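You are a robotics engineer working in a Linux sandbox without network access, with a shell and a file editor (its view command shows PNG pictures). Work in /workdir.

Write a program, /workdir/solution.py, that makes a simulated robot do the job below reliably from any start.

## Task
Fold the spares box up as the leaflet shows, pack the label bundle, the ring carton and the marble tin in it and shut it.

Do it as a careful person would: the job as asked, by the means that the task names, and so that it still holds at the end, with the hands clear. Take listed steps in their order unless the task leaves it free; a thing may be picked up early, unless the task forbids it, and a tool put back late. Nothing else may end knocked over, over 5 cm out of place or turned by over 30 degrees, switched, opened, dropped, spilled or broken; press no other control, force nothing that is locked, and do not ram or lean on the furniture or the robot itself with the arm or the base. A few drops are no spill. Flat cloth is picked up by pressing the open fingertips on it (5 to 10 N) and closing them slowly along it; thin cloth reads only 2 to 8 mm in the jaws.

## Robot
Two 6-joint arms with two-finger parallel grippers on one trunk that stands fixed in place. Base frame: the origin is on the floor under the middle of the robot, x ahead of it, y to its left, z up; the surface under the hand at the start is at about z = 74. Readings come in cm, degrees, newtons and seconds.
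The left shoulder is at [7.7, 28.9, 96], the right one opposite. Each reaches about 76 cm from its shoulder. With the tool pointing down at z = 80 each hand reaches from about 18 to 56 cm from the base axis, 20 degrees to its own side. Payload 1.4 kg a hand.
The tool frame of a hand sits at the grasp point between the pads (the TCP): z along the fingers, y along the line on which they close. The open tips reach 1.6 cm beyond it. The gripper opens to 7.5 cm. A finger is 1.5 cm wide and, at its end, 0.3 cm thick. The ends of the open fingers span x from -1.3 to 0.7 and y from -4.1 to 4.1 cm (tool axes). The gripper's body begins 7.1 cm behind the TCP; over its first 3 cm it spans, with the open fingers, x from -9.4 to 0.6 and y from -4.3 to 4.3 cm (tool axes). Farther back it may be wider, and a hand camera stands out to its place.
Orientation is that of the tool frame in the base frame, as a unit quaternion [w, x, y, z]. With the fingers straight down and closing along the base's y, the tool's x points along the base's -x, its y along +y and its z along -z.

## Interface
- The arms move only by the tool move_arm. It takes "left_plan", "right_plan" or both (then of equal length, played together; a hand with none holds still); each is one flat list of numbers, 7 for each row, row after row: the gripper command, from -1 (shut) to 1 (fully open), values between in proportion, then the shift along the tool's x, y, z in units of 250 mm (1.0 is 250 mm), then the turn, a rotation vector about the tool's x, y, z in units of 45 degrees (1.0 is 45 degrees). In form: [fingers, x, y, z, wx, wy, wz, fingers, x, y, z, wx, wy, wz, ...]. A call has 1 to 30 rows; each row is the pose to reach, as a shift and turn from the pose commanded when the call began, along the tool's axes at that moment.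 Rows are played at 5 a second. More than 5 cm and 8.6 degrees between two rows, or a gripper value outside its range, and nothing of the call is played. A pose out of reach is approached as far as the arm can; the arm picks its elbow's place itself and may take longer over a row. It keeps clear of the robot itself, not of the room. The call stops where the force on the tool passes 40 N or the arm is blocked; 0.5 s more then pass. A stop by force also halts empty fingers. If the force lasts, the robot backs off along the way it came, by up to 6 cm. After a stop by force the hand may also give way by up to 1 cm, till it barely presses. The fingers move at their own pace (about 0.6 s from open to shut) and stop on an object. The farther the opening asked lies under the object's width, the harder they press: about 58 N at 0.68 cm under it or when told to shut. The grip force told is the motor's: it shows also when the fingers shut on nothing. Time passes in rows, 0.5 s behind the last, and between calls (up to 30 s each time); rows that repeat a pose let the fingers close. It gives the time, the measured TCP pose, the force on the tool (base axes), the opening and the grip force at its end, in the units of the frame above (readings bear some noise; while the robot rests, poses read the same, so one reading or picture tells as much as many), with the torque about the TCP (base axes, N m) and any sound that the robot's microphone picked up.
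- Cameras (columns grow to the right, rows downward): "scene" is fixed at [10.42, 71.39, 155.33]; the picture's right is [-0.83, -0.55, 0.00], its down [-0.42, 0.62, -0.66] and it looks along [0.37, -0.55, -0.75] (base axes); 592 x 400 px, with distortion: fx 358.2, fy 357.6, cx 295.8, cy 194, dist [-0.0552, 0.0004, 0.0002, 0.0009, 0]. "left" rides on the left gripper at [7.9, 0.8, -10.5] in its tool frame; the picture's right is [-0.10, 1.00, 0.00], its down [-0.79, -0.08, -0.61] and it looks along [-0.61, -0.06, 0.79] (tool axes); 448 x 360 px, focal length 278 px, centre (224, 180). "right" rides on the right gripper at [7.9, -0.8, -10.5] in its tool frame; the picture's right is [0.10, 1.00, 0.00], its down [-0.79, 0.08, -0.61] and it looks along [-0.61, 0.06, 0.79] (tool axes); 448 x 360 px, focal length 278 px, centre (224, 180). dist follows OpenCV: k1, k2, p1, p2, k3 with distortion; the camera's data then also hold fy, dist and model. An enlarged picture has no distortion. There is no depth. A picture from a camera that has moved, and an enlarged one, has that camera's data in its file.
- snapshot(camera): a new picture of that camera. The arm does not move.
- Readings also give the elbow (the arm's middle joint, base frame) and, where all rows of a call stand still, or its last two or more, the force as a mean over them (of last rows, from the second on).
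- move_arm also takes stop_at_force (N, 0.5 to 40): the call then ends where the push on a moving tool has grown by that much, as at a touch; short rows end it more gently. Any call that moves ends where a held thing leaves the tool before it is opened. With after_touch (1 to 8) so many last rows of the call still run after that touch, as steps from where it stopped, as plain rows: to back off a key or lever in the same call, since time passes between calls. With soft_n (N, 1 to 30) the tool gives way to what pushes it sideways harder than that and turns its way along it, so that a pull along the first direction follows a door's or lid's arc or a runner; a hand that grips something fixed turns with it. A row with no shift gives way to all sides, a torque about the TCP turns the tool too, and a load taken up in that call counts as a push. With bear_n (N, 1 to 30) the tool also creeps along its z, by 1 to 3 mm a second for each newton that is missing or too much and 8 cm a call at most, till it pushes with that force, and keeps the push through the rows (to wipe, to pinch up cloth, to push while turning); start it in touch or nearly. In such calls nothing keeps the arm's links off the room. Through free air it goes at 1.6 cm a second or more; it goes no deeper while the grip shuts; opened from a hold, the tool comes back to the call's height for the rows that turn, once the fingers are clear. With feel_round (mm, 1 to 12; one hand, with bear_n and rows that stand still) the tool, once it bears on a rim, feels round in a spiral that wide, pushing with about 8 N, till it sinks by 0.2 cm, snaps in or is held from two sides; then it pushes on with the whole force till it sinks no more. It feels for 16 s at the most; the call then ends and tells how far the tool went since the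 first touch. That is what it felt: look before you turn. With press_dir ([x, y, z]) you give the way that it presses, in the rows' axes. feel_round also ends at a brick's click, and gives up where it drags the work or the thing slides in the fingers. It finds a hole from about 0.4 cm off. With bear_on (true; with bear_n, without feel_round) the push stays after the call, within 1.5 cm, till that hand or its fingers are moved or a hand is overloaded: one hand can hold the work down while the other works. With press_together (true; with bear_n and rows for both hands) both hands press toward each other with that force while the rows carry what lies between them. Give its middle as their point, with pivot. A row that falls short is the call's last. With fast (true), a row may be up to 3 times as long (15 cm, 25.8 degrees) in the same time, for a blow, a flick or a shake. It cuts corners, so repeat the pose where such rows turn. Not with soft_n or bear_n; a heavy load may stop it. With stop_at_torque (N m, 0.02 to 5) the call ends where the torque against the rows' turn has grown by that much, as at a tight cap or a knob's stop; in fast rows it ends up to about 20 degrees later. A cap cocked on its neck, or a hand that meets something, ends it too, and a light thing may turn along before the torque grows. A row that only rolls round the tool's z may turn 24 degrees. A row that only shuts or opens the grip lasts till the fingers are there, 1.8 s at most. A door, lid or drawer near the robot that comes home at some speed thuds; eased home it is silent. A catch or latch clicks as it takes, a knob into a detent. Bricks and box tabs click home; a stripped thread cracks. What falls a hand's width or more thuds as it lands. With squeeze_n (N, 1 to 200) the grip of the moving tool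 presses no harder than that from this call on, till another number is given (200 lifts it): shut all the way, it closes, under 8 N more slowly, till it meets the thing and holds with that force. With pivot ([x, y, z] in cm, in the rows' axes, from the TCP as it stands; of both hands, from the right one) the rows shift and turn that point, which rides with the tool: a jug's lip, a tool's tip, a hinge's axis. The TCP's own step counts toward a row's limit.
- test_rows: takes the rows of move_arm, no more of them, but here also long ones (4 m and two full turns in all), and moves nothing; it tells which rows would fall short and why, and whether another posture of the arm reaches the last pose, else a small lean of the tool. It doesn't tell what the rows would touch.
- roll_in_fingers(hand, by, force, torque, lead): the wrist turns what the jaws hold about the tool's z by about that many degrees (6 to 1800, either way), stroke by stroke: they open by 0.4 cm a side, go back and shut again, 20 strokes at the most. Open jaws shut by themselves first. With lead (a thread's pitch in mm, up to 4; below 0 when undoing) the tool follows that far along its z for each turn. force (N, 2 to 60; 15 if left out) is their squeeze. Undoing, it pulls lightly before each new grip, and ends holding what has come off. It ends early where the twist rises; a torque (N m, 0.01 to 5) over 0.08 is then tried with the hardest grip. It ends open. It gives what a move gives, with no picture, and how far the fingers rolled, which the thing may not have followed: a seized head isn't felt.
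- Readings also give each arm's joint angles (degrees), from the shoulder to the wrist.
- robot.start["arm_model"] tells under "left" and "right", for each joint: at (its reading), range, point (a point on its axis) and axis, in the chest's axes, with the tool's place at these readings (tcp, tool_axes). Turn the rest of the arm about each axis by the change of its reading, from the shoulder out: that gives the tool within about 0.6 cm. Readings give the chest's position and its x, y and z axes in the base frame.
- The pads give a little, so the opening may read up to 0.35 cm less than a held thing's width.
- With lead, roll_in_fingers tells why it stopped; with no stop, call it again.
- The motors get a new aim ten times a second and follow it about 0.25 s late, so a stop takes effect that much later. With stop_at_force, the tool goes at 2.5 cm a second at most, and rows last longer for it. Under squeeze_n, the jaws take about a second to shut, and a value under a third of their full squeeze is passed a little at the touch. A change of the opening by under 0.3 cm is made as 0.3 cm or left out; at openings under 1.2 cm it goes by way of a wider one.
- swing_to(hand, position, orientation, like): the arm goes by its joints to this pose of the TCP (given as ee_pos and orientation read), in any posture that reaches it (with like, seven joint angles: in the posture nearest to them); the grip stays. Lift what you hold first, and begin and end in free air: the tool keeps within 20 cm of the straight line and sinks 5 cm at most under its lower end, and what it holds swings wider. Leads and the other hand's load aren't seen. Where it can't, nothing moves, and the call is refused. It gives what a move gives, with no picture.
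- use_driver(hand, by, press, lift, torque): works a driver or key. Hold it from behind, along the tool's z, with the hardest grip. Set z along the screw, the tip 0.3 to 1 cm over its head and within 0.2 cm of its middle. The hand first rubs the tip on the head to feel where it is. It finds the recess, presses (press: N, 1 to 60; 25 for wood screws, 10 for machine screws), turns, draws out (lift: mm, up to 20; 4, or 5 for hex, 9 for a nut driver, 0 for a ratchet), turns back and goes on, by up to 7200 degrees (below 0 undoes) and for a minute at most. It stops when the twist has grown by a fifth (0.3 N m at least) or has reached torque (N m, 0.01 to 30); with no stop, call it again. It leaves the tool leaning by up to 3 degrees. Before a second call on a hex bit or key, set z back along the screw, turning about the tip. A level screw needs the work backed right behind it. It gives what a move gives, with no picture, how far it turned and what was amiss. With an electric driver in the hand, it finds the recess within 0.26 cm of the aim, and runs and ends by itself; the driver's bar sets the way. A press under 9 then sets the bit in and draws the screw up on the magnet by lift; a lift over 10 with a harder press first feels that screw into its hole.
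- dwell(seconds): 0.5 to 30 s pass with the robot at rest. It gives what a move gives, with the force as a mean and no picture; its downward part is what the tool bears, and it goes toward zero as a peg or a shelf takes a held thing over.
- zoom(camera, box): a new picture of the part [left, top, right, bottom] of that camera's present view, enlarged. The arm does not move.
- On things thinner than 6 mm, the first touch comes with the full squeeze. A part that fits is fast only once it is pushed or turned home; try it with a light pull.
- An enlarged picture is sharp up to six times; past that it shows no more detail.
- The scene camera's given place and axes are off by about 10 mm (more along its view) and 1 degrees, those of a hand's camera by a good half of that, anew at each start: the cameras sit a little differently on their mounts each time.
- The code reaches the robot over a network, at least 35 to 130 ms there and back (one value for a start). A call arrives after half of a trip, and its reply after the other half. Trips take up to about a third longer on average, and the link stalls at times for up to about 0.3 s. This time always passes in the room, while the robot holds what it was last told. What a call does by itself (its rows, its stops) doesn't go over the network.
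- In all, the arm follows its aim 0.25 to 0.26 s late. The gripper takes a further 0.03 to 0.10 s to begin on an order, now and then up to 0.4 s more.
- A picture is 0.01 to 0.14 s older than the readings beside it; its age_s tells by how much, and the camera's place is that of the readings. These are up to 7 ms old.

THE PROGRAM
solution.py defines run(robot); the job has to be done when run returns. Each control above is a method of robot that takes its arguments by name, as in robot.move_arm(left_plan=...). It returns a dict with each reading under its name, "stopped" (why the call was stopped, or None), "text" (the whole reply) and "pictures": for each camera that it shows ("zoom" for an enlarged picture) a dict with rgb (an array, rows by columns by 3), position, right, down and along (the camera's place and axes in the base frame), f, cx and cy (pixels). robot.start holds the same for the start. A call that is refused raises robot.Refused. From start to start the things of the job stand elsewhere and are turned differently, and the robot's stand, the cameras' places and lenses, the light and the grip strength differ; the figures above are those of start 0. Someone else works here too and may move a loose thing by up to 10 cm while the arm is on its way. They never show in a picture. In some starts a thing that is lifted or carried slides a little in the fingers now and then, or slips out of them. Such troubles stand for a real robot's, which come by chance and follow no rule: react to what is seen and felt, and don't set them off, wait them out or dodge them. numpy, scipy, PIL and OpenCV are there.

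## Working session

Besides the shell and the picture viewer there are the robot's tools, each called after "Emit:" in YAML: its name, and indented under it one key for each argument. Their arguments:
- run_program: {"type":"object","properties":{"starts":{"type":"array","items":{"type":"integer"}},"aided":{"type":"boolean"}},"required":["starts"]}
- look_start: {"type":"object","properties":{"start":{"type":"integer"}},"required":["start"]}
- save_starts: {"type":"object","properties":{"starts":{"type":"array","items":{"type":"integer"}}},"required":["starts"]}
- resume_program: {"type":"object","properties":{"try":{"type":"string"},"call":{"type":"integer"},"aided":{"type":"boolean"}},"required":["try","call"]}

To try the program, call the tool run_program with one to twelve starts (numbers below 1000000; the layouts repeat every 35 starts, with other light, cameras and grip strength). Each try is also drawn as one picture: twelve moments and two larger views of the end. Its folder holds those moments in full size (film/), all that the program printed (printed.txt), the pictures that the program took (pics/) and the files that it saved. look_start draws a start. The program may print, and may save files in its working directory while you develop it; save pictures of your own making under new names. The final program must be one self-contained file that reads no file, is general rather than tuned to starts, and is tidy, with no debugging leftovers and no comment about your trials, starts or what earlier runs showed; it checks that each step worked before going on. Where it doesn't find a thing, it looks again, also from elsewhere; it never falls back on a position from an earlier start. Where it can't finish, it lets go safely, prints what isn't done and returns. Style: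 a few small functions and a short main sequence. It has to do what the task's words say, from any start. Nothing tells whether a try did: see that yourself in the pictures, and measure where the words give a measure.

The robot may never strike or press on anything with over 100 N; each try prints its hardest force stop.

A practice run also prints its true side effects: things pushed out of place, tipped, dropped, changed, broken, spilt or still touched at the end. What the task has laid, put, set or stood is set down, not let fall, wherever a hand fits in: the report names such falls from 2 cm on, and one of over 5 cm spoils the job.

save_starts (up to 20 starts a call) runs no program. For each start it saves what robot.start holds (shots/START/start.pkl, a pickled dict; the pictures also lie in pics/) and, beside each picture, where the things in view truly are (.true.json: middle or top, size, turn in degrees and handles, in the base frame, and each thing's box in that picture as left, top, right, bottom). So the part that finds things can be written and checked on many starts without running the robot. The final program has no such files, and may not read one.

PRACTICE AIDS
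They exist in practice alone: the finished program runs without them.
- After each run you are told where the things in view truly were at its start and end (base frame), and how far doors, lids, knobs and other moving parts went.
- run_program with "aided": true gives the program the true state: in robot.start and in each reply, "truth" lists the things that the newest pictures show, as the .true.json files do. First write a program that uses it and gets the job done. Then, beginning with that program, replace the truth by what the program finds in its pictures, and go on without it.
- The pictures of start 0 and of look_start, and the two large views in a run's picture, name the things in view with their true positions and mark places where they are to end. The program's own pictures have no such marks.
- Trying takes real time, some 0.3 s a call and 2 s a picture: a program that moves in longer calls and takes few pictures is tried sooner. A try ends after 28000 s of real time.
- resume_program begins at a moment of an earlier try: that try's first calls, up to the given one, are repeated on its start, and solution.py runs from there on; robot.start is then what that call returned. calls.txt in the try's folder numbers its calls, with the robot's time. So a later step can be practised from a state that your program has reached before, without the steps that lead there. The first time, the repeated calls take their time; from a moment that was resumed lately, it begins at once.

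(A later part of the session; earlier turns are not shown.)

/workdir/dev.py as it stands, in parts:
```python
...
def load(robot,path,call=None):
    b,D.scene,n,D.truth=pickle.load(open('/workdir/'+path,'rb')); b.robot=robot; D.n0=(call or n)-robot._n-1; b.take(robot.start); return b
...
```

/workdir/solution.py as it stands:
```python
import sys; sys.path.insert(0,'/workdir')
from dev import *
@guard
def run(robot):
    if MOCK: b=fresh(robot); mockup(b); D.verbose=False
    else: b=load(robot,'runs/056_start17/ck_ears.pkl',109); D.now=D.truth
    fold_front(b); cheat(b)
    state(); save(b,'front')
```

```bash
cd /workdir; cat parts/2_vis.py parts/4_cal.py
```

```text
# ---------------------------------------------------------------- the box's shape

CARD = 0.27
Panel = namedtuple("Panel", "parent hinge axis corners")


def both(corners):
    """Complete the corners of a panel that is symmetric about the box's middle line."""
    return corners + [(-x, y) for x, y in reversed(corners)]


def box_panels():
    """The blank's panels in flat box coordinates, each after its parent; -1 is the near side."""
    panels = {
        "floor": Panel(None, (0, 0), (1, 0), both([(10.15, -7.9), (10.15, 7.9)])),
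        "front": Panel("floor", (0, -7.9), (-1, 0), both([(10.2, -13.23), (10.2, -7.9)])),
        "top": Panel("front", (0, -13.23), (-1, 0), both([(9.95, -13.92), (9.95, -13.23)])),
        "inner": Panel("top", (0, -13.92), (-1, 0), both(
            [(3.9, -19.1), (4.1, -19.4), (7.1, -19.4), (7.3, -19.1), (9.7, -19.1), (9.93, -13.92)])),
        "back": Panel("floor", (0, 7.9), (1, 0), both([(10.1, 7.9), (10.1, 13.19)])),
        "lid": Panel("back", (0, 13.19), (1, 0), both([(9.7, 13.19), (9.7, 27.92)])),
        "flap": Panel("lid", (0, 27.92), (1, 0), both([(9.3, 27.92), (8.3, 32.35)])),
    }
    ear = [(10.4, 7.57), (15.3, 7.57), (15.3, 11.5), (14.3, 13.45), (10.4, 13.45)]
    wing = [(9.7, 13.7), (11.3, 14.6), (12.8, 16.3), (14.15, 18.6), (14.15, 25.4), (9.7, 27.2)]
    for s in (-1, 1):
        side = [(10.15, -7.57), (15.45, -7.57), (15.45, 7.57), (10.15, 7.57)]
        panels["side", s] = Panel("floor", (s * 10.15, 0), (0, -s), [(s * x, y) for x, y in side][::s])
        panels["wing", s] = Panel("lid", (s * 9.7, 0), (0, -s), [(s * x, y) for x, y in wing][::s])
        for e in (-1, 1):
            panels["ear", s, e] = Panel(("side", s), (0, e * 7.57), (e, 0), [(s * x, e * y) for x, y in ear][::s * e])
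    return panels


PANELS = box_panels()


def folded(angles):
    """For each panel, the frame that takes its flat coordinates to where these hinge angles put it."""
    frames = {None: Frame()}
    for name, panel in PANELS.items():
        R, pivot = turn(angles.get(name, 0) * np.array([*panel.axis, 0.0])), np.array([*panel.hinge, CARD / 2])
        frames[name] = frames[panel.parent] @ Frame(R, pivot - R @ pivot)
    return frames


def within(points, corners, margin=0.0):
    """Which flat points lie in a panel, taken as convex and grown by a margin."""
    hull = cv2.convexHull(np.float32(corners))[:, 0]
    sides = np.roll(hull, -1, axis=0) - hull
    outward = np.c_[sides[:, 1], -sides[:, 0]] / np.linalg.norm(sides, axis=1)[:, None]
    return np.all(points[:, :2] @ outward.T - (hull * outward).sum(1) < margin, axis=1)


def cut_edges(step=0.5):
    """Points along the blank's cut edges: their panels' numbers, flat places and outward normals."""
    found = []
    for number, (name, panel) in enumerate(PANELS.items()):
        corners = np.array(panel.corners)
        for a, b in zip(corners, np.roll(corners, -1, axis=0)):
            length = np.linalg.norm(b - a)
            count, normal = round(length / step), np.array([b[1] - a[1], a[0] - b[0]]) / length
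            found += [(number, *(a + (b - a) * (k + 0.5) / count), 0, *normal, 0) for k in range(count if length > 0.5 else 0)]
    found = np.array(found)
    beyond = found[:, 1:4] + 0.05 * found[:, 4:]
    found = found[~np.any([within(beyond, panel.corners) & (found[:, 0] != number)
                           for number, panel in enumerate(PANELS.values())], axis=0)]
    return found[:, 0].astype(int), found[:, 1:4] + CARD / 2 * UP, found[:, 4:]


EDGE_PANEL, EDGE_POINT, EDGE_NORMAL = cut_edges()


def place_points(frames, owners, points):
    names = list(PANELS)
    R, t = np.array([frames[name].R for name in names]), np.array([frames[name].t for name in names])
    return np.einsum("nij,nj->ni", R[owners], points) + t[owners]


def first_panel(frames, eye, points, margin=0.0):
    """For rays from the eye through points: the nearest panel met (-1 for none) and where (1 is at the point)."""
    nearest, depth = np.full(len(points), -1), np.full(len(points), np.inf)
    for number, (name, panel) in enumerate(PANELS.items()):
        start, rays = frames[name].inv(eye), (points - eye) @ frames[name].R
        share = (CARD / 2 - start[2]) / np.where(abs(rays[:, 2]) < 1e-6, 1e-6, rays[:, 2])
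        met = (share > 0) & (share < depth) & within(start + share[:, None] * rays, panel.corners, margin)
        nearest[met], depth[met] = number, share[met]
    return nearest, depth


# ---------------------------------------------------------------- pictures

def stated_camera(picture):
    return Frame(np.column_stack([picture["right"], picture["down"], picture["along"]]), picture["position"])


def pixels(picture, points):
    """Where points, given in the camera's frame, show in its picture."""
    x, y = (points[..., k] / np.maximum(points[..., 2], 0.1) for k in (0, 1))
    if "dist" in picture:
        k1, k2, p1, p2, k3 = picture["dist"]
        r = np.minimum(x * x + y * y, 2)
        gain = 1 + r * (k1 + r * (k2 + r * k3))
        x, y = x * gain + 2 * p1 * x * y + p2 * (r + 2 * x * x), y * gain + p1 * (r + 2 * y * y) + 2 * p2 * x * y
    return np.stack([picture["f"] * x + picture["cx"], picture.get("fy", picture["f"]) * y + picture["cy"]], -1)


def sample(image, at, border=cv2.BORDER_CONSTANT):
    at = at.astype(np.float32)
    return cv2.remap(image, at[..., 0], at[..., 1], cv2.INTER_LINEAR, borderMode=border)


def shades(picture):
    """The picture's log brightness, and where it is brown as card and table are, not grey as the robot is."""
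    rgb = cv2.GaussianBlur(picture["rgb"].astype(np.float32), (0, 0), 0.8) + 4
    brown = (rgb[..., 0] - rgb[..., 2]) / (rgb[..., 0] + rgb[..., 2]) > 0.13
    return np.log(rgb[..., 0] + rgb[..., 1]), cv2.erode(brown.astype(np.float32), np.ones((3, 3)))


def slopes(light, brown, blur, floor):
    """The direction in which the brightness grows, weakened where it hardly changes."""
    slope = np.dstack(np.gradient(cv2.GaussianBlur(light, (0, 0), blur)))
    return (slope * (brown / (np.linalg.norm(slope, axis=-1) + floor))[..., None]).astype(np.float32)


def rim(frames, eye):
    """The cut edges that the eye sees against the table: their panels, flat points and flat outward normals."""
    eyes = np.array([frames[name].inv(eye) for name in PANELS])[EDGE_PANEL] - EDGE_POINT
    facing = np.sign(eyes[:, 2]) * np.where((eyes * EDGE_NORMAL).sum(1) > 0, -1, 1)
    points = EDGE_POINT + np.outer(facing, UP) * CARD / 2
    free = first_panel(frames, eye, place_points(frames, EDGE_PANEL, EDGE_POINT + 0.45 * EDGE_NORMAL))[0] < 0
    return EDGE_PANEL[free], points[free], EDGE_NORMAL[free]


def search_blank(picture, camera):
    """The place of the flat blank that fits the picture best, and how well (0 to 1)."""
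    scale, half = 1.5, 57
    x, y = np.meshgrid(np.arange(-10, 100, 1 / scale), np.arange(-45, 75, 1 / scale), indexing="ij")
    at = pixels(picture, camera.inv(np.dstack([x, y, np.full_like(x, TABLE)])))
    light, brown = shades(picture)
    slope = slopes(sample(light, at, cv2.BORDER_REPLICATE), sample(brown, at), 0.8, 0.06)
    _, points, normals = rim(folded({}), 100 * UP)
    found = []
    for yaw in range(-180, 180, 3):
        stencil, R = np.zeros((2 * half + 1, 2 * half + 1, 2), np.float32), turn(yaw * UP)
        cells = np.round(points @ R.T * scale).astype(int) + half
        np.add.at(stencil, (cells[:, 0], cells[:, 1]), -(normals @ R.T)[:, :2])
        score = sum(cv2.filter2D(slope[..., k], -1, stencil[..., k], borderType=cv2.BORDER_CONSTANT) for k in (0, 1))
        found.append((score.max() / len(points), x.flat[score.argmax()], y.flat[score.argmax()], yaw))
    score, *place = max(found)
    return on_table(*place), score


def nudged(frame, change):
    return Frame(turn(change[3:6]) @ frame.R, frame.t + change[:3])


def in_picture(picture, camera, frames, edges):
    """Pixels of edge points and the outward normals there."""
    owners, points, normals = edges
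    at, on, out = (pixels(picture, camera.inv(place_points(frames, owners, points + 0.1 * shift)))
                   for shift in (0, np.cross(UP, normals), normals))
    across = (on - at)[:, ::-1] * (1, -1)
    across /= np.linalg.norm(across, axis=1, keepdims=True) + 1e-9
    return at, across * np.sign(((out - at) * across).sum(1))[:, None]


def edge_offsets(light, brown, at, across, reach):
    """How far along each normal the picture falls from bright to dark, and where it clearly does."""
    steps = np.arange(-reach - 2, reach + 2.1, 0.5)
    lines = at[:, None] + steps[:, None] * across[:, None]
    values, usable, steps = sample(light, lines), sample(brown, lines) > 0.9, steps[2:-2]
    fall = np.where(usable[:, :-4] & usable[:, 4:], values[:, :-4] - values[:, 4:], 0)
    best = (fall * (1 - 0.5 * (steps / (reach + 1)) ** 2))[:, 1:-1].argmax(1) + 1
    a, b, c = (fall[np.arange(len(best)), best + k] for k in (-1, 0, 1))
    return steps[best] + 0.25 * np.clip((a - c) / np.minimum(a - 2 * b + c, -1e-6), -2, 2), (b > 0.07) & (a > 0) & (c > 0)


def aim_camera(picture, camera, sweep=10):
    """Turn a roughly known camera (box frame) till the flat blank's outline lies on the picture's edges."""
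    slope = slopes(*shades(picture), 3, 0.02)[..., ::-1].copy()
    frames = folded({})
    edges = [part[::2] for part in rim(frames, camera.t)]
    swings = [(i, j) for i in range(-sweep, sweep + 1) for j in range(-sweep, sweep + 1)]
    found = []
    for twist in range(-8, 9, 2):
        R = camera.R @ turn([(i, j, twist) for i, j in swings])
        across = in_picture(picture, Frame(camera.R @ turn(twist * UP), camera.t), frames, edges)[1]
        score = -(sample(slope, pixels(picture, (edges[1] - camera.t) @ R)) * across).sum((1, 2))
        found.append((score.max(), R[score.argmax()]))
    return Frame(max(found, key=lambda item: item[0])[1], camera.t)


def fit_edges(picture, model, spread, reaches):
    """Fit the numbers that model turns into (camera in the box frame, panel frames) to the picture's edges.

    They are expected near zero, within spread. Gives them, their information matrix and the matched points' panels.
    """
    light, brown = shades(picture)
    x, prior = np.zeros(len(spread)), np.diag(1.0 / np.square(spread))
    for reach in reaches:
        camera, frames = model(x)
        edges = rim(frames, camera.t)
        at, across = in_picture(picture, camera, frames, edges)
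        offset, clear = edge_offsets(light, brown, at, across, reach)
        owners, points, target, across = edges[0][clear], edges[1][clear], ((at * across).sum(1) + offset)[clear], across[clear]

        def miss(x):
            camera, frames = model(x)
            return (pixels(picture, camera.inv(place_points(frames, owners, points))) * across).sum(1) - target

        error = miss(x)
        slope = np.array([(miss(x + 0.01 * step) - error) / 0.01 for step in np.eye(len(x))]).T
        change = np.zeros(len(x))
        for _ in range(5):
            weight = 0.25 / (1 + ((error + slope @ change) / (reach / 3)) ** 2) ** 2
            information = (slope.T * weight) @ slope
            change = -np.linalg.solve(information + prior, (slope.T * weight) @ error + prior @ x)
        x = x + change
    return x, information, owners[abs(miss(x)) < 1.5]


def fingertip_pixels(pictures):
    """Where the two open fingertips show: they stay grey while the brown ground behind them changes."""
    rgb = np.array([picture["rgb"] for picture in pictures], np.float32)
    tint = cv2.GaussianBlur(np.percentile(rgb[..., 0] - rgb[..., 2], 70, axis=0), (0, 0), 0.7)
    tips = []
    for columns in (slice(85, 205), slice(240, 360)):
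        part = tint[95:215, columns]
        grey = part < (np.median(part[:15]) + np.percentile(part, 3)) / 2.4
        labels = cv2.connectedComponents(grey.astype(np.uint8))[1]
        rows, cols = np.nonzero(labels == np.bincount(labels[-1][labels[-1] > 0]).argmax())
        tips.append((cols[rows < rows.min() + 5].mean() + columns.start, rows.min() + 95))
    return np.array(tips)


# ---------------------------------------------------------------- finding the blank and gauging the arms

FINGERTIPS = np.array([[0.55, -3.97, 1.4], [0.55, 3.97, 1.4]])
PARKED = {"left": (31, 39, 91), "right": (31, -34, 91)}
GAUGE_VIEWS = {
    "left": [(50, 22, 81, 165, 30, -100), (33, 32, 81, 140, 35, 110), (31, 35, 84, 100, 25, -40), (31, 7, 84, 85, 30, -70),
             (32, -2, 84, 125, 25, 40), (30, 15, 81, 200, 35, -140), (35, 18, 81, 245, 25, 60), (44, 35, 87, 270, 15, 110)],
    "right": [(49, -16, 88, 245, 25, 100), (42, 1, 82, 295, 25, 130), (30, -5, 80, 320, 35, 110), (29, -8, 83, 275, 25, 70),
              (36, -13, 83, 225, 25, 60), (34, 2, 82, 240, 30, 0), (40, 14, 80, 220, 30, 100), (31, 9, 85, 155, 10, 40)],
}


def park(bench, *arms):
    """Take the hands up and then back to their own sides."""
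    routes = {}
    for arm in arms:
        tool, place = arm.goal.tool, np.array(PARKED[arm.side])
        routes[arm] = [way(np.r_[tool(0, 0, TIP)[:2], max(tool.t[2], 86)], tool.R, arm.goal.width),
                       way(place, pointing(bearing(place - SHOULDER[arm.side]) + 180), step=3)]
    bench.move_both(routes)


def sight(bench, arm, picture, sweep):
    """Where the picture of the flat blank puts the arm's camera in the box frame, and how firmly; None if unclear."""
    rough, frames = aim_camera(picture, bench.box.inv @ arm.camera, sweep), folded({})
    x, information, matched = fit_edges(picture, lambda x: (nudged(rough, x), frames), [2] * 3 + [4] * 3, (14, 8, 5, 3, 3))
    if len(matched) < 60:
        return None
    doubt = np.linalg.inv(information + 1e-3 * np.eye(6)) + np.diag([0.08] * 3 + [0.15] * 3) ** 2
    return arm.joints, nudged(rough, x), np.linalg.cholesky(np.linalg.inv(doubt)).T


def solve_flaws(bench, arm, sights, pictures, box_spread):
    """Fit the arm's flaws and the box's place to these sights; gives the number of sights that agree."""
    tips = fingertip_pixels(pictures) if len(pictures) > 5 else None
    spread = np.r_[FLAW_SPREAD, box_spread * np.array([1, 1, 2])]

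    def box_at(x):
        return on_table(*(bench.box.t[:2] + x[16:18]), bench.box.yaw + x[18])

    def misses(x):
        mount, parts = nudged(arm.mount, x[6:12]), []
        for joints, seen, weight in sights:
            camera = box_at(x).inv @ true_tool(arm.side, joints, x) @ mount
            parts.append(weight @ np.r_[camera.t - seen.t, turned(camera.R @ seen.R.T)])
        if tips is not None:
            parts.append(1.5 * (pixels(pictures[0], mount.inv(FINGERTIPS)) - tips).ravel())
        return np.concatenate(parts + [x / spread])

    x = np.r_[arm.flaws, 0, 0, 0]
    for loss in ("soft_l1", "cauchy"):
        x = least_squares(misses, x, loss=loss, f_scale=1.5, x_scale=spread, ftol=1e-3).x
    agreeing = np.sum(np.abs(misses(x)[:6 * len(sights)]).reshape(-1, 6).max(1) < 4)
    arm.flaws, bench.box = x[:16], box_at(x)
    arm.goal = arm.goal._replace(tool=arm.tool)
    return agreeing


def gauge(bench, arm, box_spread):
    """Look at the flat blank from many sides to learn where the hand truly is."""
    sights, pictures = [], []
    for view in GAUGE_VIEWS[arm.side]:
        bench.move(arm, way(np.array(view[:3]), pointing(*view[3:])))
        pictures.append(bench.picture(arm.side))
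        seen = sight(bench, arm, pictures[-1], 10 if len(sights) < 3 else 5)
        if seen:
            sights.append(seen)
            agreeing = solve_flaws(bench, arm, sights, pictures, box_spread)
    if len(sights) < 5 or agreeing < 5:
        raise Stuck(f"the {arm.side} hand's camera doesn't make out the blank")


def reaching(arm, point, roll=None, toward=None, least=0, margin=22):
    """An orientation with the least lean at which the arm reaches the point in comfort."""
    outward = bearing(point - SHOULDER[arm.side])
    for lean in range(least, 50, 3):
        R = pointing(outward + 180 if roll is None else roll, lean, outward if toward is None else toward)
        if joints_for(arm.side, Frame(t=-arm.flaws[12:15]) @ way(point, R).tool)[2] > LOWEST[2] + margin:
            break
    return R


def view_blank(bench, arm, box_spread=2.5):
    """Look down on the flat blank; tells whether it lies about where expected."""
    point = bench.box(-3, 9, 17) if arm.side == "left" else bench.box(-3, -15, 15)
    point[0] = max(point[0], 31)
    bench.move(arm, way(point, reaching(arm, point, margin=35), step=3))
    picture = bench.picture(arm.side)
    seen = sight(bench, arm, picture, 10)
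    return seen is not None and solve_flaws(bench, arm, [seen], [picture], box_spread) == 1


def find_blank(bench):
    pictures = bench.robot.start["pictures"]
    for attempt in range(3):
        guesses = [search_blank(picture, stated_camera(picture)) for picture in pictures.values()]
        for bench.box, score in sorted(guesses, key=lambda guess: -guess[1]):
            if score > 0.3 and abs(bench.box.yaw) < 70 and view_blank(bench, bench.left):
                return
        bench.move(bench.left, way(np.array([34 + 5 * attempt, 26 - 12 * attempt, 96]), pointing(180)))
        pictures = {camera: bench.picture(camera) for camera in ("scene", "left")}
    raise Stuck("the box's blank wasn't found")


def slide(bench, spots, target, press=7):
    """Slide the card to a new place under the shut fingers, which press on spots of it (box frame)."""
    places = [bench.box.toward(target, share) for share in np.linspace(0, 1, 6)]

    def at(arm, box, height, push=(0, 0, 0), step=1.0):
        return way(box(*spots[arm], height), reaching(arm, box(*spots[arm], 4)), 0, 0, push, step)

    bench.move_both({arm: [at(arm, places[0], 8, step=3), at(arm, places[0], 2, step=2), at(arm, places[0], 0, -4 * UP, 0.7)]
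                     for arm in spots})
    routes = {}
    for arm, spot in spots.items():
        level, shift = arm.tip()[2] - TABLE, target(*spot, 0) - bench.box(*spot, 0)
        push = press * (0.6 * shift / max(np.linalg.norm(shift), 1.0) - UP)
        routes[arm] = [at(arm, places[0], level, -press * UP)] + [at(arm, box, level, push) for box in places + places[-1:] * 2]
    bench.move_both(routes, in_step=True)
    bench.move_both({arm: [Way(arm.tool, 0, -2 * UP, 1), Way(Frame(t=4 * UP) @ arm.tool, 0, np.zeros(3), 1.5)] for arm in spots})
    bench.box = target


def lay_out(bench, target):
    """Bring the flat blank to where both hands can work on it."""
    for attempt in range(4):
        if np.linalg.norm((bench.box.t - target.t) * (1, 0.5, 0)) < 0.8 and abs(bench.box.yaw - target.yaw) < 2.5:
            return
        if attempt == 0:
            park(bench, bench.left)
            view_blank(bench, bench.right, 0.1)
        slide(bench, {arm: (np.clip(1.2 * (32 - bench.box(0, y, 0)[0]), 0, 7.5), y)
                      for arm, y in ((bench.left, 18), (bench.right, -16.3))}, target)
        park(bench, bench.right)
        if not view_blank(bench, bench.left):
            raise Stuck("the blank was lost from sight")
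```

```bash
cd /workdir; cat mock.py last.sh mont.py plan.py; ls runs | tail -20; ls my; cat shots/17/pics/000_scene.true.json | head -c 5000
```

```text
"""kinematic stand-in for the robot: checks reach, row sizes, hand-hand, hand-chest and hand-table clearance"""
import sys,pickle,json,os,glob,importlib.util,numpy as np
from scipy.spatial.transform import Rotation as Rot
sys.path.insert(0,'/workdir')
from kin import *; import coll
class Refused(Exception): pass
class Mock:
    Refused=Refused
    def __init__(s,n,start=None):
        s.start=start or pickle.load(open(f'/workdir/shots/{n}/start.pkl','rb')); s.pics=pickle.load(open(f'/workdir/shots/{n}/start.pkl','rb'))['pictures']
        T={}
        for f in glob.glob(f'/workdir/shots/{n}/pics/*.true.json'):
            t=json.load(open(f)); T.update({x['name']:x for x in (t if isinstance(t,list) else t['things'])})
        s.start['truth']=list(T.values()); s._n=0; s.P={}; s.w={}
        for h in BASE:
            q=s.start[h+'_orientation']; s.P[h]=(np.array(s.start[h+'_ee_pos']),Rot.from_quat([*q[1:],q[0]]).as_matrix()); s.w[h]=s.start[h+'_gripper_width']
    def reply(s):
        r={k:v for k,v in s.start.items()}; r['text']=''; r['stopped']=None
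        for h in BASE:
            q=Rot.from_matrix(s.P[h][1]).as_quat(); r[h+'_ee_pos']=list(s.P[h][0]); r[h+'_orientation']=[q[3],*q[:3]]; r[h+'_gripper_width']=s.w[h]
        return r
    def move_arm(s,left_plan=None,right_plan=None,**kw):
        s._n+=1; pl={h:np.reshape(v,(-1,7)) for h,v in (('left',left_plan),('right',right_plan)) if v is not None}
        P0=dict(s.P); bad={}
        def note(k,v,*a):
            if k not in bad or v<bad[k][0]: bad[k]=(round(float(v),1),*a)
        n=len(next(iter(pl.values())))
        for i in range(n):
            for h,v in pl.items():
                p0,R0=P0[h]; p=p0+R0@v[i,1:4]*25; R=R0@Rot.from_rotvec(v[i,4:]*np.pi/4).as_matrix()
                if np.linalg.norm(p-s.P[h][0])>5.001 or np.degrees(Rot.from_matrix(s.P[h][1].T@R).magnitude())>8.6: note('STEP '+h,-1,i)
                s.P[h]=(p,R); s.w[h]=(v[i,0]+1)*3.75
                m=margin(h,p,R)
                if m<2: note('limit '+h,m,i,np.round(p,0),None if ik(h,p,R) is None else ik(h,p,R).round())
            if i%2 and i<n-1: continue
            A={h:coll.parts(h,*s.P[h],s.w[h]) for h in BASE}
            d=coll.dist(A['left'],A['right'],bool(os.environ.get('FF')))
            if d[0]<float(os.environ.get("GAP",1.2)): note('hands',d[0],i,*d[1:])
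            for h in pl:
                for k,X in A[h].items():
                    if k[0]!='f' or k=='fore':
                        if X[:,2].min()<75.5 and not os.environ.get("FF"): note('table '+h,X[:,2].min()-74,i,k)
                    Y=X[(abs(X[:,1])<42)&(X[:,2]>83)&(X[:,2]<93)]
                    if len(Y) and Y[:,0].min()<16.2 and k!='fore': note('chest '+h,Y[:,0].min(),i,k,Y[Y[:,0].argmin()].round())
        for k,v in bad.items(): print('call',s._n,k,*v)
        return s.reply()
    def snapshot(s,camera): s._n+=1; r=s.reply(); r['pictures']={camera:s.pics[camera]}; return r
    def zoom(s,camera,box): return s.snapshot(camera)
    def dwell(s,seconds): s._n+=1; return s.reply()
if __name__=='__main__':
    os.makedirs('/workdir/tmp',exist_ok=True); os.chdir('/workdir/tmp')
    for n in sys.argv[1:]:
        sp=importlib.util.spec_from_file_location('solution','/workdir/solution.py'); m=importlib.util.module_from_spec(sp); sp.loader.exec_module(m)
        r=Mock(int(n)); m.run(r); print('start',n,'calls',r._n)
d=$(ls -d /workdir/runs/* | tail -1); cat $d/log.txt
if [ -n "$1" ]; then python3 /workdir/mont.py $1 $2 $(ls $d/pics/*.png | grep -v '/000_' | tail -n ${3:-12}); fi
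import sys, cv2, numpy as np, glob, os
# usage: mont.py cols height files...
cols=int(sys.argv[1]); H=int(sys.argv[2]); fs=sys.argv[3:]
ims=[]
for f in fs:
    i=cv2.imread(f); i=cv2.resize(i,(int(i.shape[1]*H/i.shape[0]),H),interpolation=cv2.INTER_AREA if i.shape[0]>H else cv2.INTER_CUBIC)
    cv2.putText(i,os.path.basename(f)[:-4],(3,14),0,0.5,(0,255,0),1); ims.append(i)
W=max(i.shape[1] for i in ims)
ims=[np.pad(i,((0,0),(0,W-i.shape[1]),(0,0))) for i in ims]
while len(ims)%cols: ims.append(np.zeros_like(ims[0]))
cv2.imwrite('/workdir/my/a.png',np.vstack([np.hstack(ims[k:k+cols]) for k in range(0,len(ims),cols)]))
import os,sys,pickle,itertools; os.chdir('/workdir/tmp'); sys.path.insert(0,'/workdir')
sys.argv=['mock.py']; import core,coll,mock; from dev import *; D.verbose=False; K0=core.STIFFNESS.copy()
from scipy.spatial import cKDTree
core.STIFFNESS[:]=1e9
np.set_printoptions(precision=1,suppress=True,linewidth=200)
import dev
class Rec(mock.Mock):
    def move_arm(s,left_plan=None,right_plan=None,**k):
        for h,v in (('left',left_plan),('right',right_plan)):
            if v is None: continue
            p0,R0=s.P[h]
            for r in np.reshape(v,(-1,7)): s.P[h]=(p0+R0@r[1:4]*25,R0@turn(r[4:]*45)); s.w[h]=(r[0]+1)*3.75; s.rows.append((h,*s.P[h],s.w[h]))
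        return s.reply()
def cloud(h,p,R,w): return np.vstack(list(coll.parts(h,p,R,w).values()))
def chest(h,p,R,w):
    X=np.vstack([v for k,v in coll.parts(h,p,R,w).items() if k!='fore']); Y=X[(X[:,2]>83)&(X[:,2]<92.5)]; return Y[:,0].min() if len(Y) else 99
def sweep(op,box,ff=0,zmax=8.5):
    core.STIFFNESS[:]=K0 if ff else 1e9
    r=Rec(13); r.rows=[]; b=Bench(r); b.box=box; park(b,b.left,b.right); r.rows=[]; op(b); k=next(i for i,x in enumerate(r.rows) if (x[1]+TIP*x[2][:,2])[2]<TABLE+zmax); rows=r.rows[k:]
    X=coll.trees([coll.split(*x) for x in rows[::2]])
    w=min(rows,key=lambda x:leeway(x[0],Frame(x[2],x[1]))); T=Frame(w[2],w[1])
    if leeway(w[0],T)<5: print(joints_for(w[0],T).round(),box.inv(w[1]),end='')
    return X,leeway(w[0],T),min(chest(*x) for x in rows),b
def card(angles,box):
    F=folded(angles); P=[]
    for n,p in PANELS.items():
        c=np.array(p.corners); g=np.stack(np.meshgrid(np.arange(c[:,0].min(),c[:,0].max(),.5),np.arange(c[:,1].min(),c[:,1].max(),.5),[CARD/2]),-1).reshape(-1,3); P.append(F[n](g[within(g,p.corners,.01)]))
    P=np.vstack(P); return box(P[P[:,2]>.6])
def best_hold(op,side,xs,ys,rolls,cost,angles,boxes,widths=(5,),n=4,cap=3,force=16):
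    S=[sweep(op,B) for B in boxes]; SF=[sweep(op,B,1)[0] for B in boxes]; print('leeway',[round(s[1]) for s in S],'chest',[round(float(s[2]),1) for s in S]); out=[]
    K=[cKDTree(np.vstack([card(a,B) for a in angles]+[np.zeros((1,3))])) for B in boxes]
    for x,y,roll,w in itertools.product(xs,ys,rolls,widths):
        d=[];L=[]
        for (t,_,_,b),B,k,tf in zip(S,boxes,K,SF):
            arm=getattr(b,side); p=B(x,y,CARD); R=reaching(arm,p,roll+B.yaw,roll+B.yaw+180); T=way(p,R,w).tool; L.append(round(np.degrees(np.arccos(min(1,-R[2,2])))))
            if leeway(side,T)<8 or L[-1]>40: break
            X=cloud(side,T.t,T.R,w)[::3]
            if k.query(X,distance_upper_bound=1)[0].min()<.9 or chest(side,T.t,T.R,w)<16: break
            arm.goal=way(p,R,w,push=-force*UP); arm.joints=joints_for(side,T); arm.command=T; arm.slack[:]=0; C=arm.rows([arm.goal],[1])[-1][0]; Y=coll.split(side,C.t,C.R,w); X=coll.split(side,T.t,T.R,w)
            d.append(min(coll.gap(u,Z) for u,Z in ((t,X),(tf,Y))))
        else: out.append((round(float(min(min(d),cap)-cost(x,y,roll,w,L)),2),round(float(min(d)),1),(x,y),roll,w,L))
    for o in sorted(out,reverse=True)[:n]: print('  ',o)
def seek_hold(op,side,xr,yr,cost,angles,boxes,force=16,cap=2.5,n=5,N=500,shut=(0,5),brace=(0,0)):
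    S=[sweep(op,B) for B in boxes]; SF=[sweep(op,B,1)[0] for B in boxes]; print('leeway',[round(s[1]) for s in S],'chest',[round(float(s[2]),1) for s in S])
    K=[cKDTree(np.vstack([card(a,B) for a in angles]+[np.zeros((1,3))])) for B in boxes]; rng=np.random.default_rng(0); seen={}
    def val(c):
        x,y,roll,lean,tw,w=c; d=[]; L=[]
        for (t,_,_,b),B,k,tf in zip(S,boxes,K,SF):
            arm=getattr(b,side); p=B(x,y,CARD); R=reaching(arm,p,roll+B.yaw,B.yaw+(roll+180 if w else tw),lean); T=way(p,R,w).tool; L.append(round(np.degrees(np.arccos(min(1,-R[2,2])))))
            if leeway(side,T)<8 or L[-1]>42: return None
            X=coll.split(side,T.t,T.R,w); P=coll.parts(side,T.t,T.R,w)
            if k.query(X[0][::3],distance_upper_bound=1.3)[0].min()<1.1 or chest(side,T.t,T.R,w)<17 or min(P['cam'][:,2].min(),P['body'][:,2].min())<TABLE+3: return None
            arm.goal=way(p,R,w,push=(*brace,-force)); arm.joints=joints_for(side,T); arm.command=T; arm.slack[:]=0; C=arm.rows([arm.goal],[1])[-1][0]
            if leeway(side,C)<3: return None
            d.append(min(coll.gap(t,X),coll.gap(tf,coll.split(side,C.t,C.R,w),arm=True)))
        return round(float(min(min(d),cap)+.05*min(d)-cost(x,y,roll,w,L)),2),round(float(min(d)),1),L
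    for i in range(N):
        good=sorted((v,c) for c,v in seen.items() if v)[::-1][:6]
        if i<N*.45 or not good: c=(rng.integers(xr[0],xr[1]+1),rng.integers(yr[0],yr[1]+1),rng.integers(36)*10,rng.integers(8)*5,rng.integers(36)*10,rng.choice(shut))
        else:
            c=np.array(good[rng.integers(len(good))][1])+rng.integers(-1,2,6)*[1,1,10,5,10,0]; c[:2]=np.clip(c[:2],(xr[0],yr[0]),(xr[1],yr[1])); c[3]=max(c[3],0)
        c=[int(v) for v in c]; c[4]*=(c[5]==0); c=tuple(c)
        if c not in seen: seen[c]=val(c)
    for v,c in sorted((v,c) for c,v in seen.items() if v)[::-1][:n]: print('  ',v,'xy,roll,lean,toward,w',c)
039_start17
040_start17
041_start17
042_start17
043_start17
044_start17
045_start17
046_start17
047_start17
048_start17
049_start17
050_start17
051_start17
052_start17
053_start17
054_start17
055_start17
056_start17
057_start17
058_start17
a.png
body.pkl
exp_lift.py
hitM.npy
hits.pkl
ov.png
sol_sides.py
sol_sides2.py
{"time_s": 0.0, "things": [{"name": "spares box", "centre": [37.7, 15.2, 74.1], "size": [20.3, 15.8, 0.3], "yaw": -9.0, "tilt": 0, "foot_top_z": [74.0, 74.3], "box": [250, 147, 345, 191]}, {"name": "label bundle", "centre": [38.2, -11.5, 74.9], "size": [9.2, 3.7, 1.8], "yaw": -142.0, "tilt": 0, "foot_top_z": [74.0, 75.8], "box": [306, 224, 352, 266]}, {"name": "spares box inside", "top": [37.8, 15.3, 74.3], "size": [17.6, 12.1], "yaw": -9.0}, {"name": "ring carton", "centre": [27.7, -28.0, 75.0], "size": [7.0, 4.6, 2.1], "yaw": -120.0, "tilt": 0, "foot_top_z": [74.0, 76.1], "box": [272, 303, 314, 355]}, {"name": "marble tin", "centre": [27.5, -10.7, 75.0], "size": [5.5, 5.5, 2.1], "yaw": -42.0, "tilt": 0, "foot_top_z": [74.0, 76.1], "box": [257, 236, 287, 264]}, {"name": "spares box back wall", "centre": [39.4, 25.6, 74.1], "moves":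 "turns", "axis": [0.99, -0.16, 0.0], "pivot": [39.0, 23.0, 74.1], "now": 0.0, "shut_open": [90.0, 0.0], "box": [252, 137, 335, 151]}, {"name": "spares box left side", "centre": [25.1, 17.2, 74.1], "moves": "turns", "axis": [0.16, 0.99, 0.0], "pivot": [27.7, 16.8, 74.1], "now": 0.0, "shut_open": [90.0, 0.0], "box": [227, 151, 252, 191]}, {"name": "spares box front wall", "centre": [36.1, 4.7, 74.1], "moves": "turns", "axis": [-0.99, 0.16, 0.0], "pivot": [36.5, 7.4, 74.1], "now": -0.0, "shut_open": [90.0, 0.0], "box": [250, 186, 349, 207]}, {"name": "spares box left back ear", "centre": [26.7, 27.5, 74.1], "handles": [[28.1, 29.6, 74.1]], "moves": "turns", "axis": [0.99, -0.16, 0.0], "pivot": [26.2, 24.7, 74.1], "now": 0.0, "shut_open": [90.0, 0.0], "box": [231, 138, 251, 152]}, {"name": "spares box wall top", "centre": [35.6, 1.8, 74.1], "moves": "turns", "axis": [-0.99, 0.16, 0.0], "pivot": [35.7, 2.1, 74.1], "now": -0.0, "shut_open": [90.0, 0.0], "box": [252, 202, 347, 208]}, {"name": "spares box right side", "centre": [50.4, 13.2, 74.1], "moves": "turns", "axis": [-0.16, -0.99, 0.0], "pivot": [47.8, 13.6, 74.1], "now": 0.0, "shut_open": [90.0, 0.0], "box": [335, 147, 368, 186]}, {"name": "spares box left front ear", "centre": [23.4, 6.8, 74.1], "handles": [[24.1, 4.4, 74.1]], "moves": "turns", "axis": [-0.99, 0.16, 0.0], "pivot": [23.8, 9.7, 74.1], "now": -0.0, "shut_open": [90.0, 0.0], "box": [227, 190, 250, 209]}, {"name": "spares box inner wall", "centre": [35.1, -1.1, 74.1], "handles": [[34.9, -2.9, 74.1]], "moves": "turns", "axis": [-0.99, 0.16, 0.0], "pivot": [35.6, 1.5, 74.1], "now": 0.0, "shut_open": [90.0, 0.0], "box": [252, 204, 350, 225]}, {"name": "spares box right back ear", "centre": [52.0, 23.6, 74.1], "handles": [[51.9, 25.9, 74.1]], "moves": "turns",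 "axis": [0.99, -0.16, 0.0], "pivot": [51.6, 20.6, 74.1], "now": 0.0, "shut_open": [90.0, 0.0], "box": [334, 135, 355, 148]}, {"name": "spares box right front ear", "centre": [48.7, 2.8, 74.1], "handles": [[48.0, 0.6, 74.1]], "moves": "turns", "axis": [-0.99, 0.16, 0.0], "pivot": [49.3, 5.7, 74.1], "now": -0.0, "shut_open": [90.0, 0.0], "box": [346, 184, 371, 204]}, {"name": "spares box lid", "centre": [40.9, 35.6, 74.1], "moves": "turns", "axis": [0.99, -0.16, 0.0], "pivot": [39.8, 28.2, 74.1], "now": 0.0, "shut_open": [90.0, 0.0], "box": [254, 111, 292, 139]}]}
```

```bash
cd /workdir; cat runs/058_start17/log.txt | tail -30; ls runs/058_start17 runs/058_start17/film; ls pics | head -30; ls my; grep -l leaflet -r shots/*/pics/*.true.json | head -3; cat coll.py
```

```text
109 come_in l -3.2,0.9,0.1 e-0.7,0.4,-0.2 F-2,5,25 w0.0 [38.4,14.4 2] ls=78 lbe=82 lfe=82 rfe=84 rbe=85 rs=82
110 come_in r -2.3,-15.7,3.5 e-0.3,-0.1,-0.3 F1,0,1 w5.0 [38.5,14.3 2] 
111 pry r -2.6,-16.7,0.1 e-0.6,-0.2,-0.4 F-2,-2,6 w7.5 
112 pry r -2.6,-14.9,0.3 e-0.6,0.3,0.1 F-4,-15,5 w7.5 
113 pry r -2.5,-13.9,4.2 e-0.5,0.4,0.4 F-1,-12,1 w7.5 iw=14 wt=14 fw=6
114 pry r -2.0,-6.8,7.6 e0.0,6.1,1.6 F-0,-0,-1 w7.5 fw=-0 wt=26 iw=-0
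115 pry r -2.1,-7.9,4.9 e-0.1,-0.2,-0.1 F-4,-5,-0 w7.5 
116 pry r -2.3,-16.3,3.0 e-0.3,-0.2,-0.2 F4,4,-1 w7.5 
117 roll_fron r -1.9,-18.2,1.1 e0.1,-0.7,-0.4 F-3,-4,2 w1.4 iw=3 wt=31
118 roll_fron r -1.8,-15.0,4.5 e0.2,0.0,-0.1 F1,-2,-4 w1.4 iw=6 wt=43 fw=21
119 roll_fron r -1.8,-11.5,7.3 e0.2,0.4,0.1 F-3,-4,0 w1.4 fw=53
120 roll_fron r -1.9,-7.9,7.8 e0.1,0.1,-0.1 F-2,-4,0 w1.4 fw=78 lfe=86 rfe=87 rs=81
121 roll_fron r -2.0,-5.4,7.0 e0.0,-0.4,-0.2 F-2,-7,2 w1.4 iw=8 wt=48 fw=93 lfe=104 ls=79 rfe=108
122 roll_fron r -2.0,-5.4,6.4 e-0.0,0.7,1.1 F-3,-6,10 w5.4 iw=10 wt=53 lfe=105 ls=80
123 roll_fron r -2.0,-5.4,6.1 e-0.0,0.4,2.2 F-2,-5,20 w5.1 wt=51 fw=95 lfe=121 ls=78 rfe=130 rs=80
124 roll_fron r -2.1,-4.3,5.4 e-0.1,1.6,2.4 F-3,-3,21 w4.4 iw=6 wt=42 fw=111 ls=59 lfe=152 rfe=152 rs=59
125 roll_fron r -1.9,-3.9,4.2 e0.1,2.7,2.1 F-3,-0,22 w2.9 wt=37 iw=5 fw=127 ls=37 lfe=154 rfe=153 rs=37
126 roll_fron r -1.7,-4.1,4.3 e0.3,3.1,2.5 F-3,-1,7 w1.8 wt=43 fw=128 ls=30 lfe=144 rfe=144 rs=30
127 roll_fron r -1.6,-4.4,4.1 e0.4,3.1,2.4 F-1,5,12 w0.0 wt=41 iw=2 fw=130 lfe=146 rfe=146
128 roll_fron r -1.7,-5.5,4.0 e0.3,2.0,2.3 F-1,1,10 w2.5 wt=44
129 let_go l -2.6,13.7,9.4 e0.3,0.2,-0.1 F-3,-1,1 w0.0 r -1.8,-17.1,9.3 e0.1,-0.3,-0.1 F3,2,0 w2.5 [38.3,17.3 0] wt=27 fw=75 lfe=90 ls=51 rfe=90
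see  
 {'ls': 51, 'fw': 75, 'lbe': 82, 'wt': 27, 'rs': 29, 'lfe': 90, 'iw': 2, 'rbe': 85, 'rfe': 90}
CK front 130
runs/058_start17:
calls.txt
ck_front.pkl
film
film.png
log.txt
pics
pics.pkl
printed.txt
solution.py

runs/058_start17/film:
00_239s.png
01_239s.png
02_252s.png
03_252s.png
04_252s.png
05_267s.png
06_267s.png
07_282s.png
08_282s.png
09_282s.png
10_290s.png
11_290s.png
a.png
body.pkl
exp_lift.py
hitM.npy
hits.pkl
ov.png
sol_sides.py
sol_sides2.py
import numpy as np
from kin import *
from scipy.spatial import cKDTree
def _box(x,y,z,d=0.7):
    g=[np.linspace(a,b,max(2,int((b-a)/d)+2)) for a,b in (x,y,z)]
    return np.stack(np.meshgrid(*g),-1).reshape(-1,3)
def _cyl(a,b,r,d=0.8):
    a,b=np.array(a,float),np.array(b,float); z=(b-a)/np.linalg.norm(b-a); x=np.cross(z,[0.3,0.5,0.81]); x/=np.linalg.norm(x); y=np.cross(z,x)
    t=np.linspace(0,2*np.pi,int(6.3*r/d)+3,endpoint=False); s=np.linspace(0,1,int(np.linalg.norm(b-a)/d)+2)
    return (a+s[:,None,None]*(b-a)+r*(np.cos(t)[None,:,None]*x+np.sin(t)[None,:,None]*y)).reshape(-1,3)
H=[0,1,2.5,4.5,6,7,7.6]; XB=[-.7,-1.9,-3.2,-5,-7,-9.6,-9.6]; TH=[.25,.42,.7,1.5,2.1,2.4,2.4]
def finger(w,s):
    P=[]
    for h in np.linspace(0,7.6,20):
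        xs=np.linspace(np.interp(h,H,XB),0.6,int((0.6-np.interp(h,H,XB))/0.5)+2)
        for y in (0,np.interp(h,H,TH)): P+=[(x,s*(w/2+y),1.6-h) for x in xs]
    return np.array(P)
_c={}
def hand(w):
    w=round(w*4)/4
    if w not in _c: _c[w]=dict(fp=finger(w,1),fm=finger(w,-1),body=np.vstack([_box((-9.5,.6),(-4.3,4.3),(-8.7,-7.1)),_box((-9.6,.6),(-2.4-w/2,2.4+w/2),(-7.1,-6)),_cyl((-4.43,0,-8.7),(-4.43,0,-18.5),2.9),_box((-9.5,-7.3),(-1.7,1.7),(-11,-8.7))]),
        cam=np.vstack([_box((7.2,10.2),(-2,2),(-13.4,-10.4)),_cyl((-1.5,0,-12),(8,0,-12),.5)]))
    return _c[w]
def parts(h,p,R,w):
    out={k:v@R.T+p for k,v in hand(w).items()}
    q=ik(h,p,R)
    if q is not None:
        _,_,ax,pt=fk(h,q); n=-np.cross(ax[1],(pt[4]-pt[3])/L3)
        out['wrist']=np.vstack([_cyl(pt[4]+2*n,pt[4]+8*n,3.1),_cyl(pt[3]-3.5*ax[1],pt[3]+3.5*ax[1],3.3),_cyl(pt[3],pt[4]+5*n,3.2),_cyl(pt[3],pt[3]+3*n,3.2)])
        out['fore']=_cyl(pt[2]+[0,0,2],pt[3],4.4,1.5)
    return out
ARM=('wrist','fore'); PAD=2.0
def dist(A,B,arm=False):
    best=(99,)
    for k,a in A.items():
        t=cKDTree(a)
        for l,b in B.items():
            if arm and not (k in ARM or l in ARM): continue
            d=t.query(b,distance_upper_bound=best[0]+PAD+.1)[0].min()-PAD*(k in ARM or l in ARM)
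            if d<best[0]: best=(d,k,l)
    return best
def split(h,p,R,w):
    P=parts(h,p,R,w); return np.vstack([v for k,v in P.items() if k not in ARM]),np.vstack([v for k,v in P.items() if k in ARM])
def trees(L):
    return [cKDTree(np.unique((np.vstack([x[i] for x in L])/.5).round(),axis=0)*.5) for i in (0,1)]
def gap(T,X,top=6,arm=False):
    return min(top,*[T[i].query(X[j][::3],distance_upper_bound=top+PAD)[0].min()-PAD*(i or j) for i in (0,1) for j in (0,1) if i or j or not arm])
```

View /workdir/runs/058_start17/film.png

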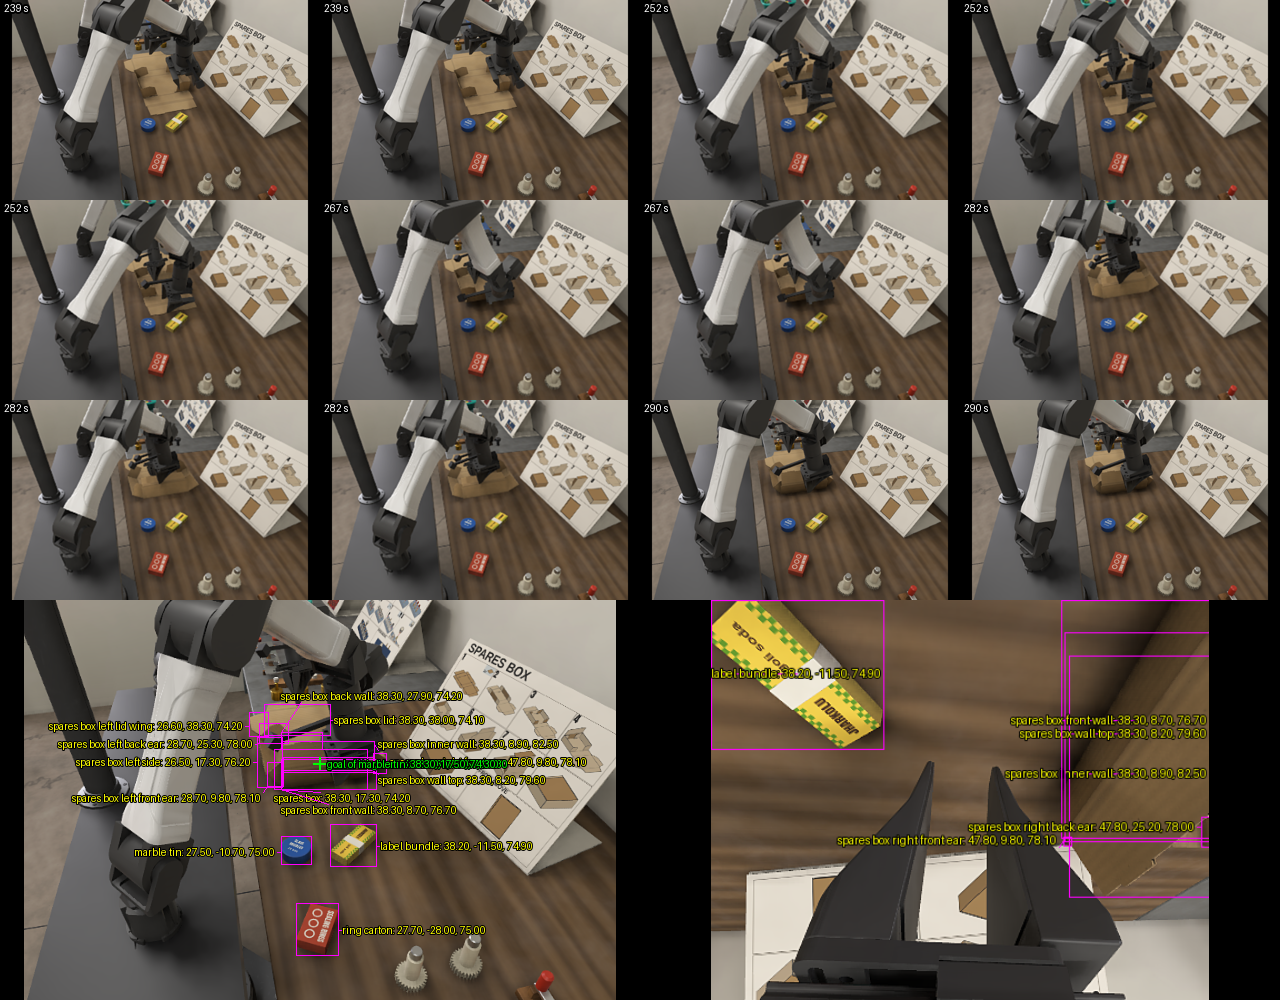

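```bash
cd /workdir; ls runs | head -20; ls runs/00[1-4]*/pics | head -40; python3 - <<'E'
import json,glob
for f in glob.glob('shots/17/pics/*.true.json'):
    t=json.load(open(f))
    for x in t['things']:
        if 'shut_open' in x and 'scene' in f: print(x['name'],x['shut_open'],x.get('handles'))
E
```

```text
002_start0
003_start9
004_start9
005_start19
006_start19
007_start19
008_start19
009_start19
010_start19
011_start19
012_start19
013_start14
014_start14
015_start14
016_start19
017_start17
018_start13
019_start13
020_start13
021_start13
runs/002_start0/pics:
000_left.json
000_left.png
000_right.json
000_right.png
000_scene.json
000_scene.png
001_zoom.json
001_zoom.png
002_zoom.json
002_zoom.png
003_zoom.json
003_zoom.png
004_zoom.json
004_zoom.png
005_zoom.json
005_zoom.png

runs/003_start9/pics:
000_left.json
000_left.png
000_right.json
000_right.png
000_scene.json
000_scene.png
001_zoom.json
001_zoom.png
002_zoom.json
002_zoom.png
003_zoom.json
003_zoom.png
004_zoom.json
004_zoom.png
005_zoom.json
005_zoom.png
006_zoom.json
006_zoom.png
007_zoom.json
007_zoom.png
008_zoom.json
spares box back wall [90.0, 0.0] None
spares box left side [90.0, 0.0] None
spares box front wall [90.0, 0.0] None
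spares box left back ear [90.0, 0.0] [[28.1, 29.6, 74.1]]
spares box wall top [90.0, 0.0] None
spares box right side [90.0, 0.0] None
spares box left front ear [90.0, 0.0] [[24.1, 4.4, 74.1]]
spares box inner wall [90.0, 0.0] [[34.9, -2.9, 74.1]]
spares box right back ear [90.0, 0.0] [[51.9, 25.9, 74.1]]
spares box right front ear [90.0, 0.0] [[48.0, 0.6, 74.1]]
spares box lid [90.0, 0.0] None
```

```bash
cd /workdir; python3 mont.py 3 330 runs/002_start0/pics/00[1-5]_zoom.png; ls runs/003_start9/pics | tail -5
```

```text
008_zoom.png
009_zoom.json
009_zoom.png
010_zoom.json
010_zoom.png
```

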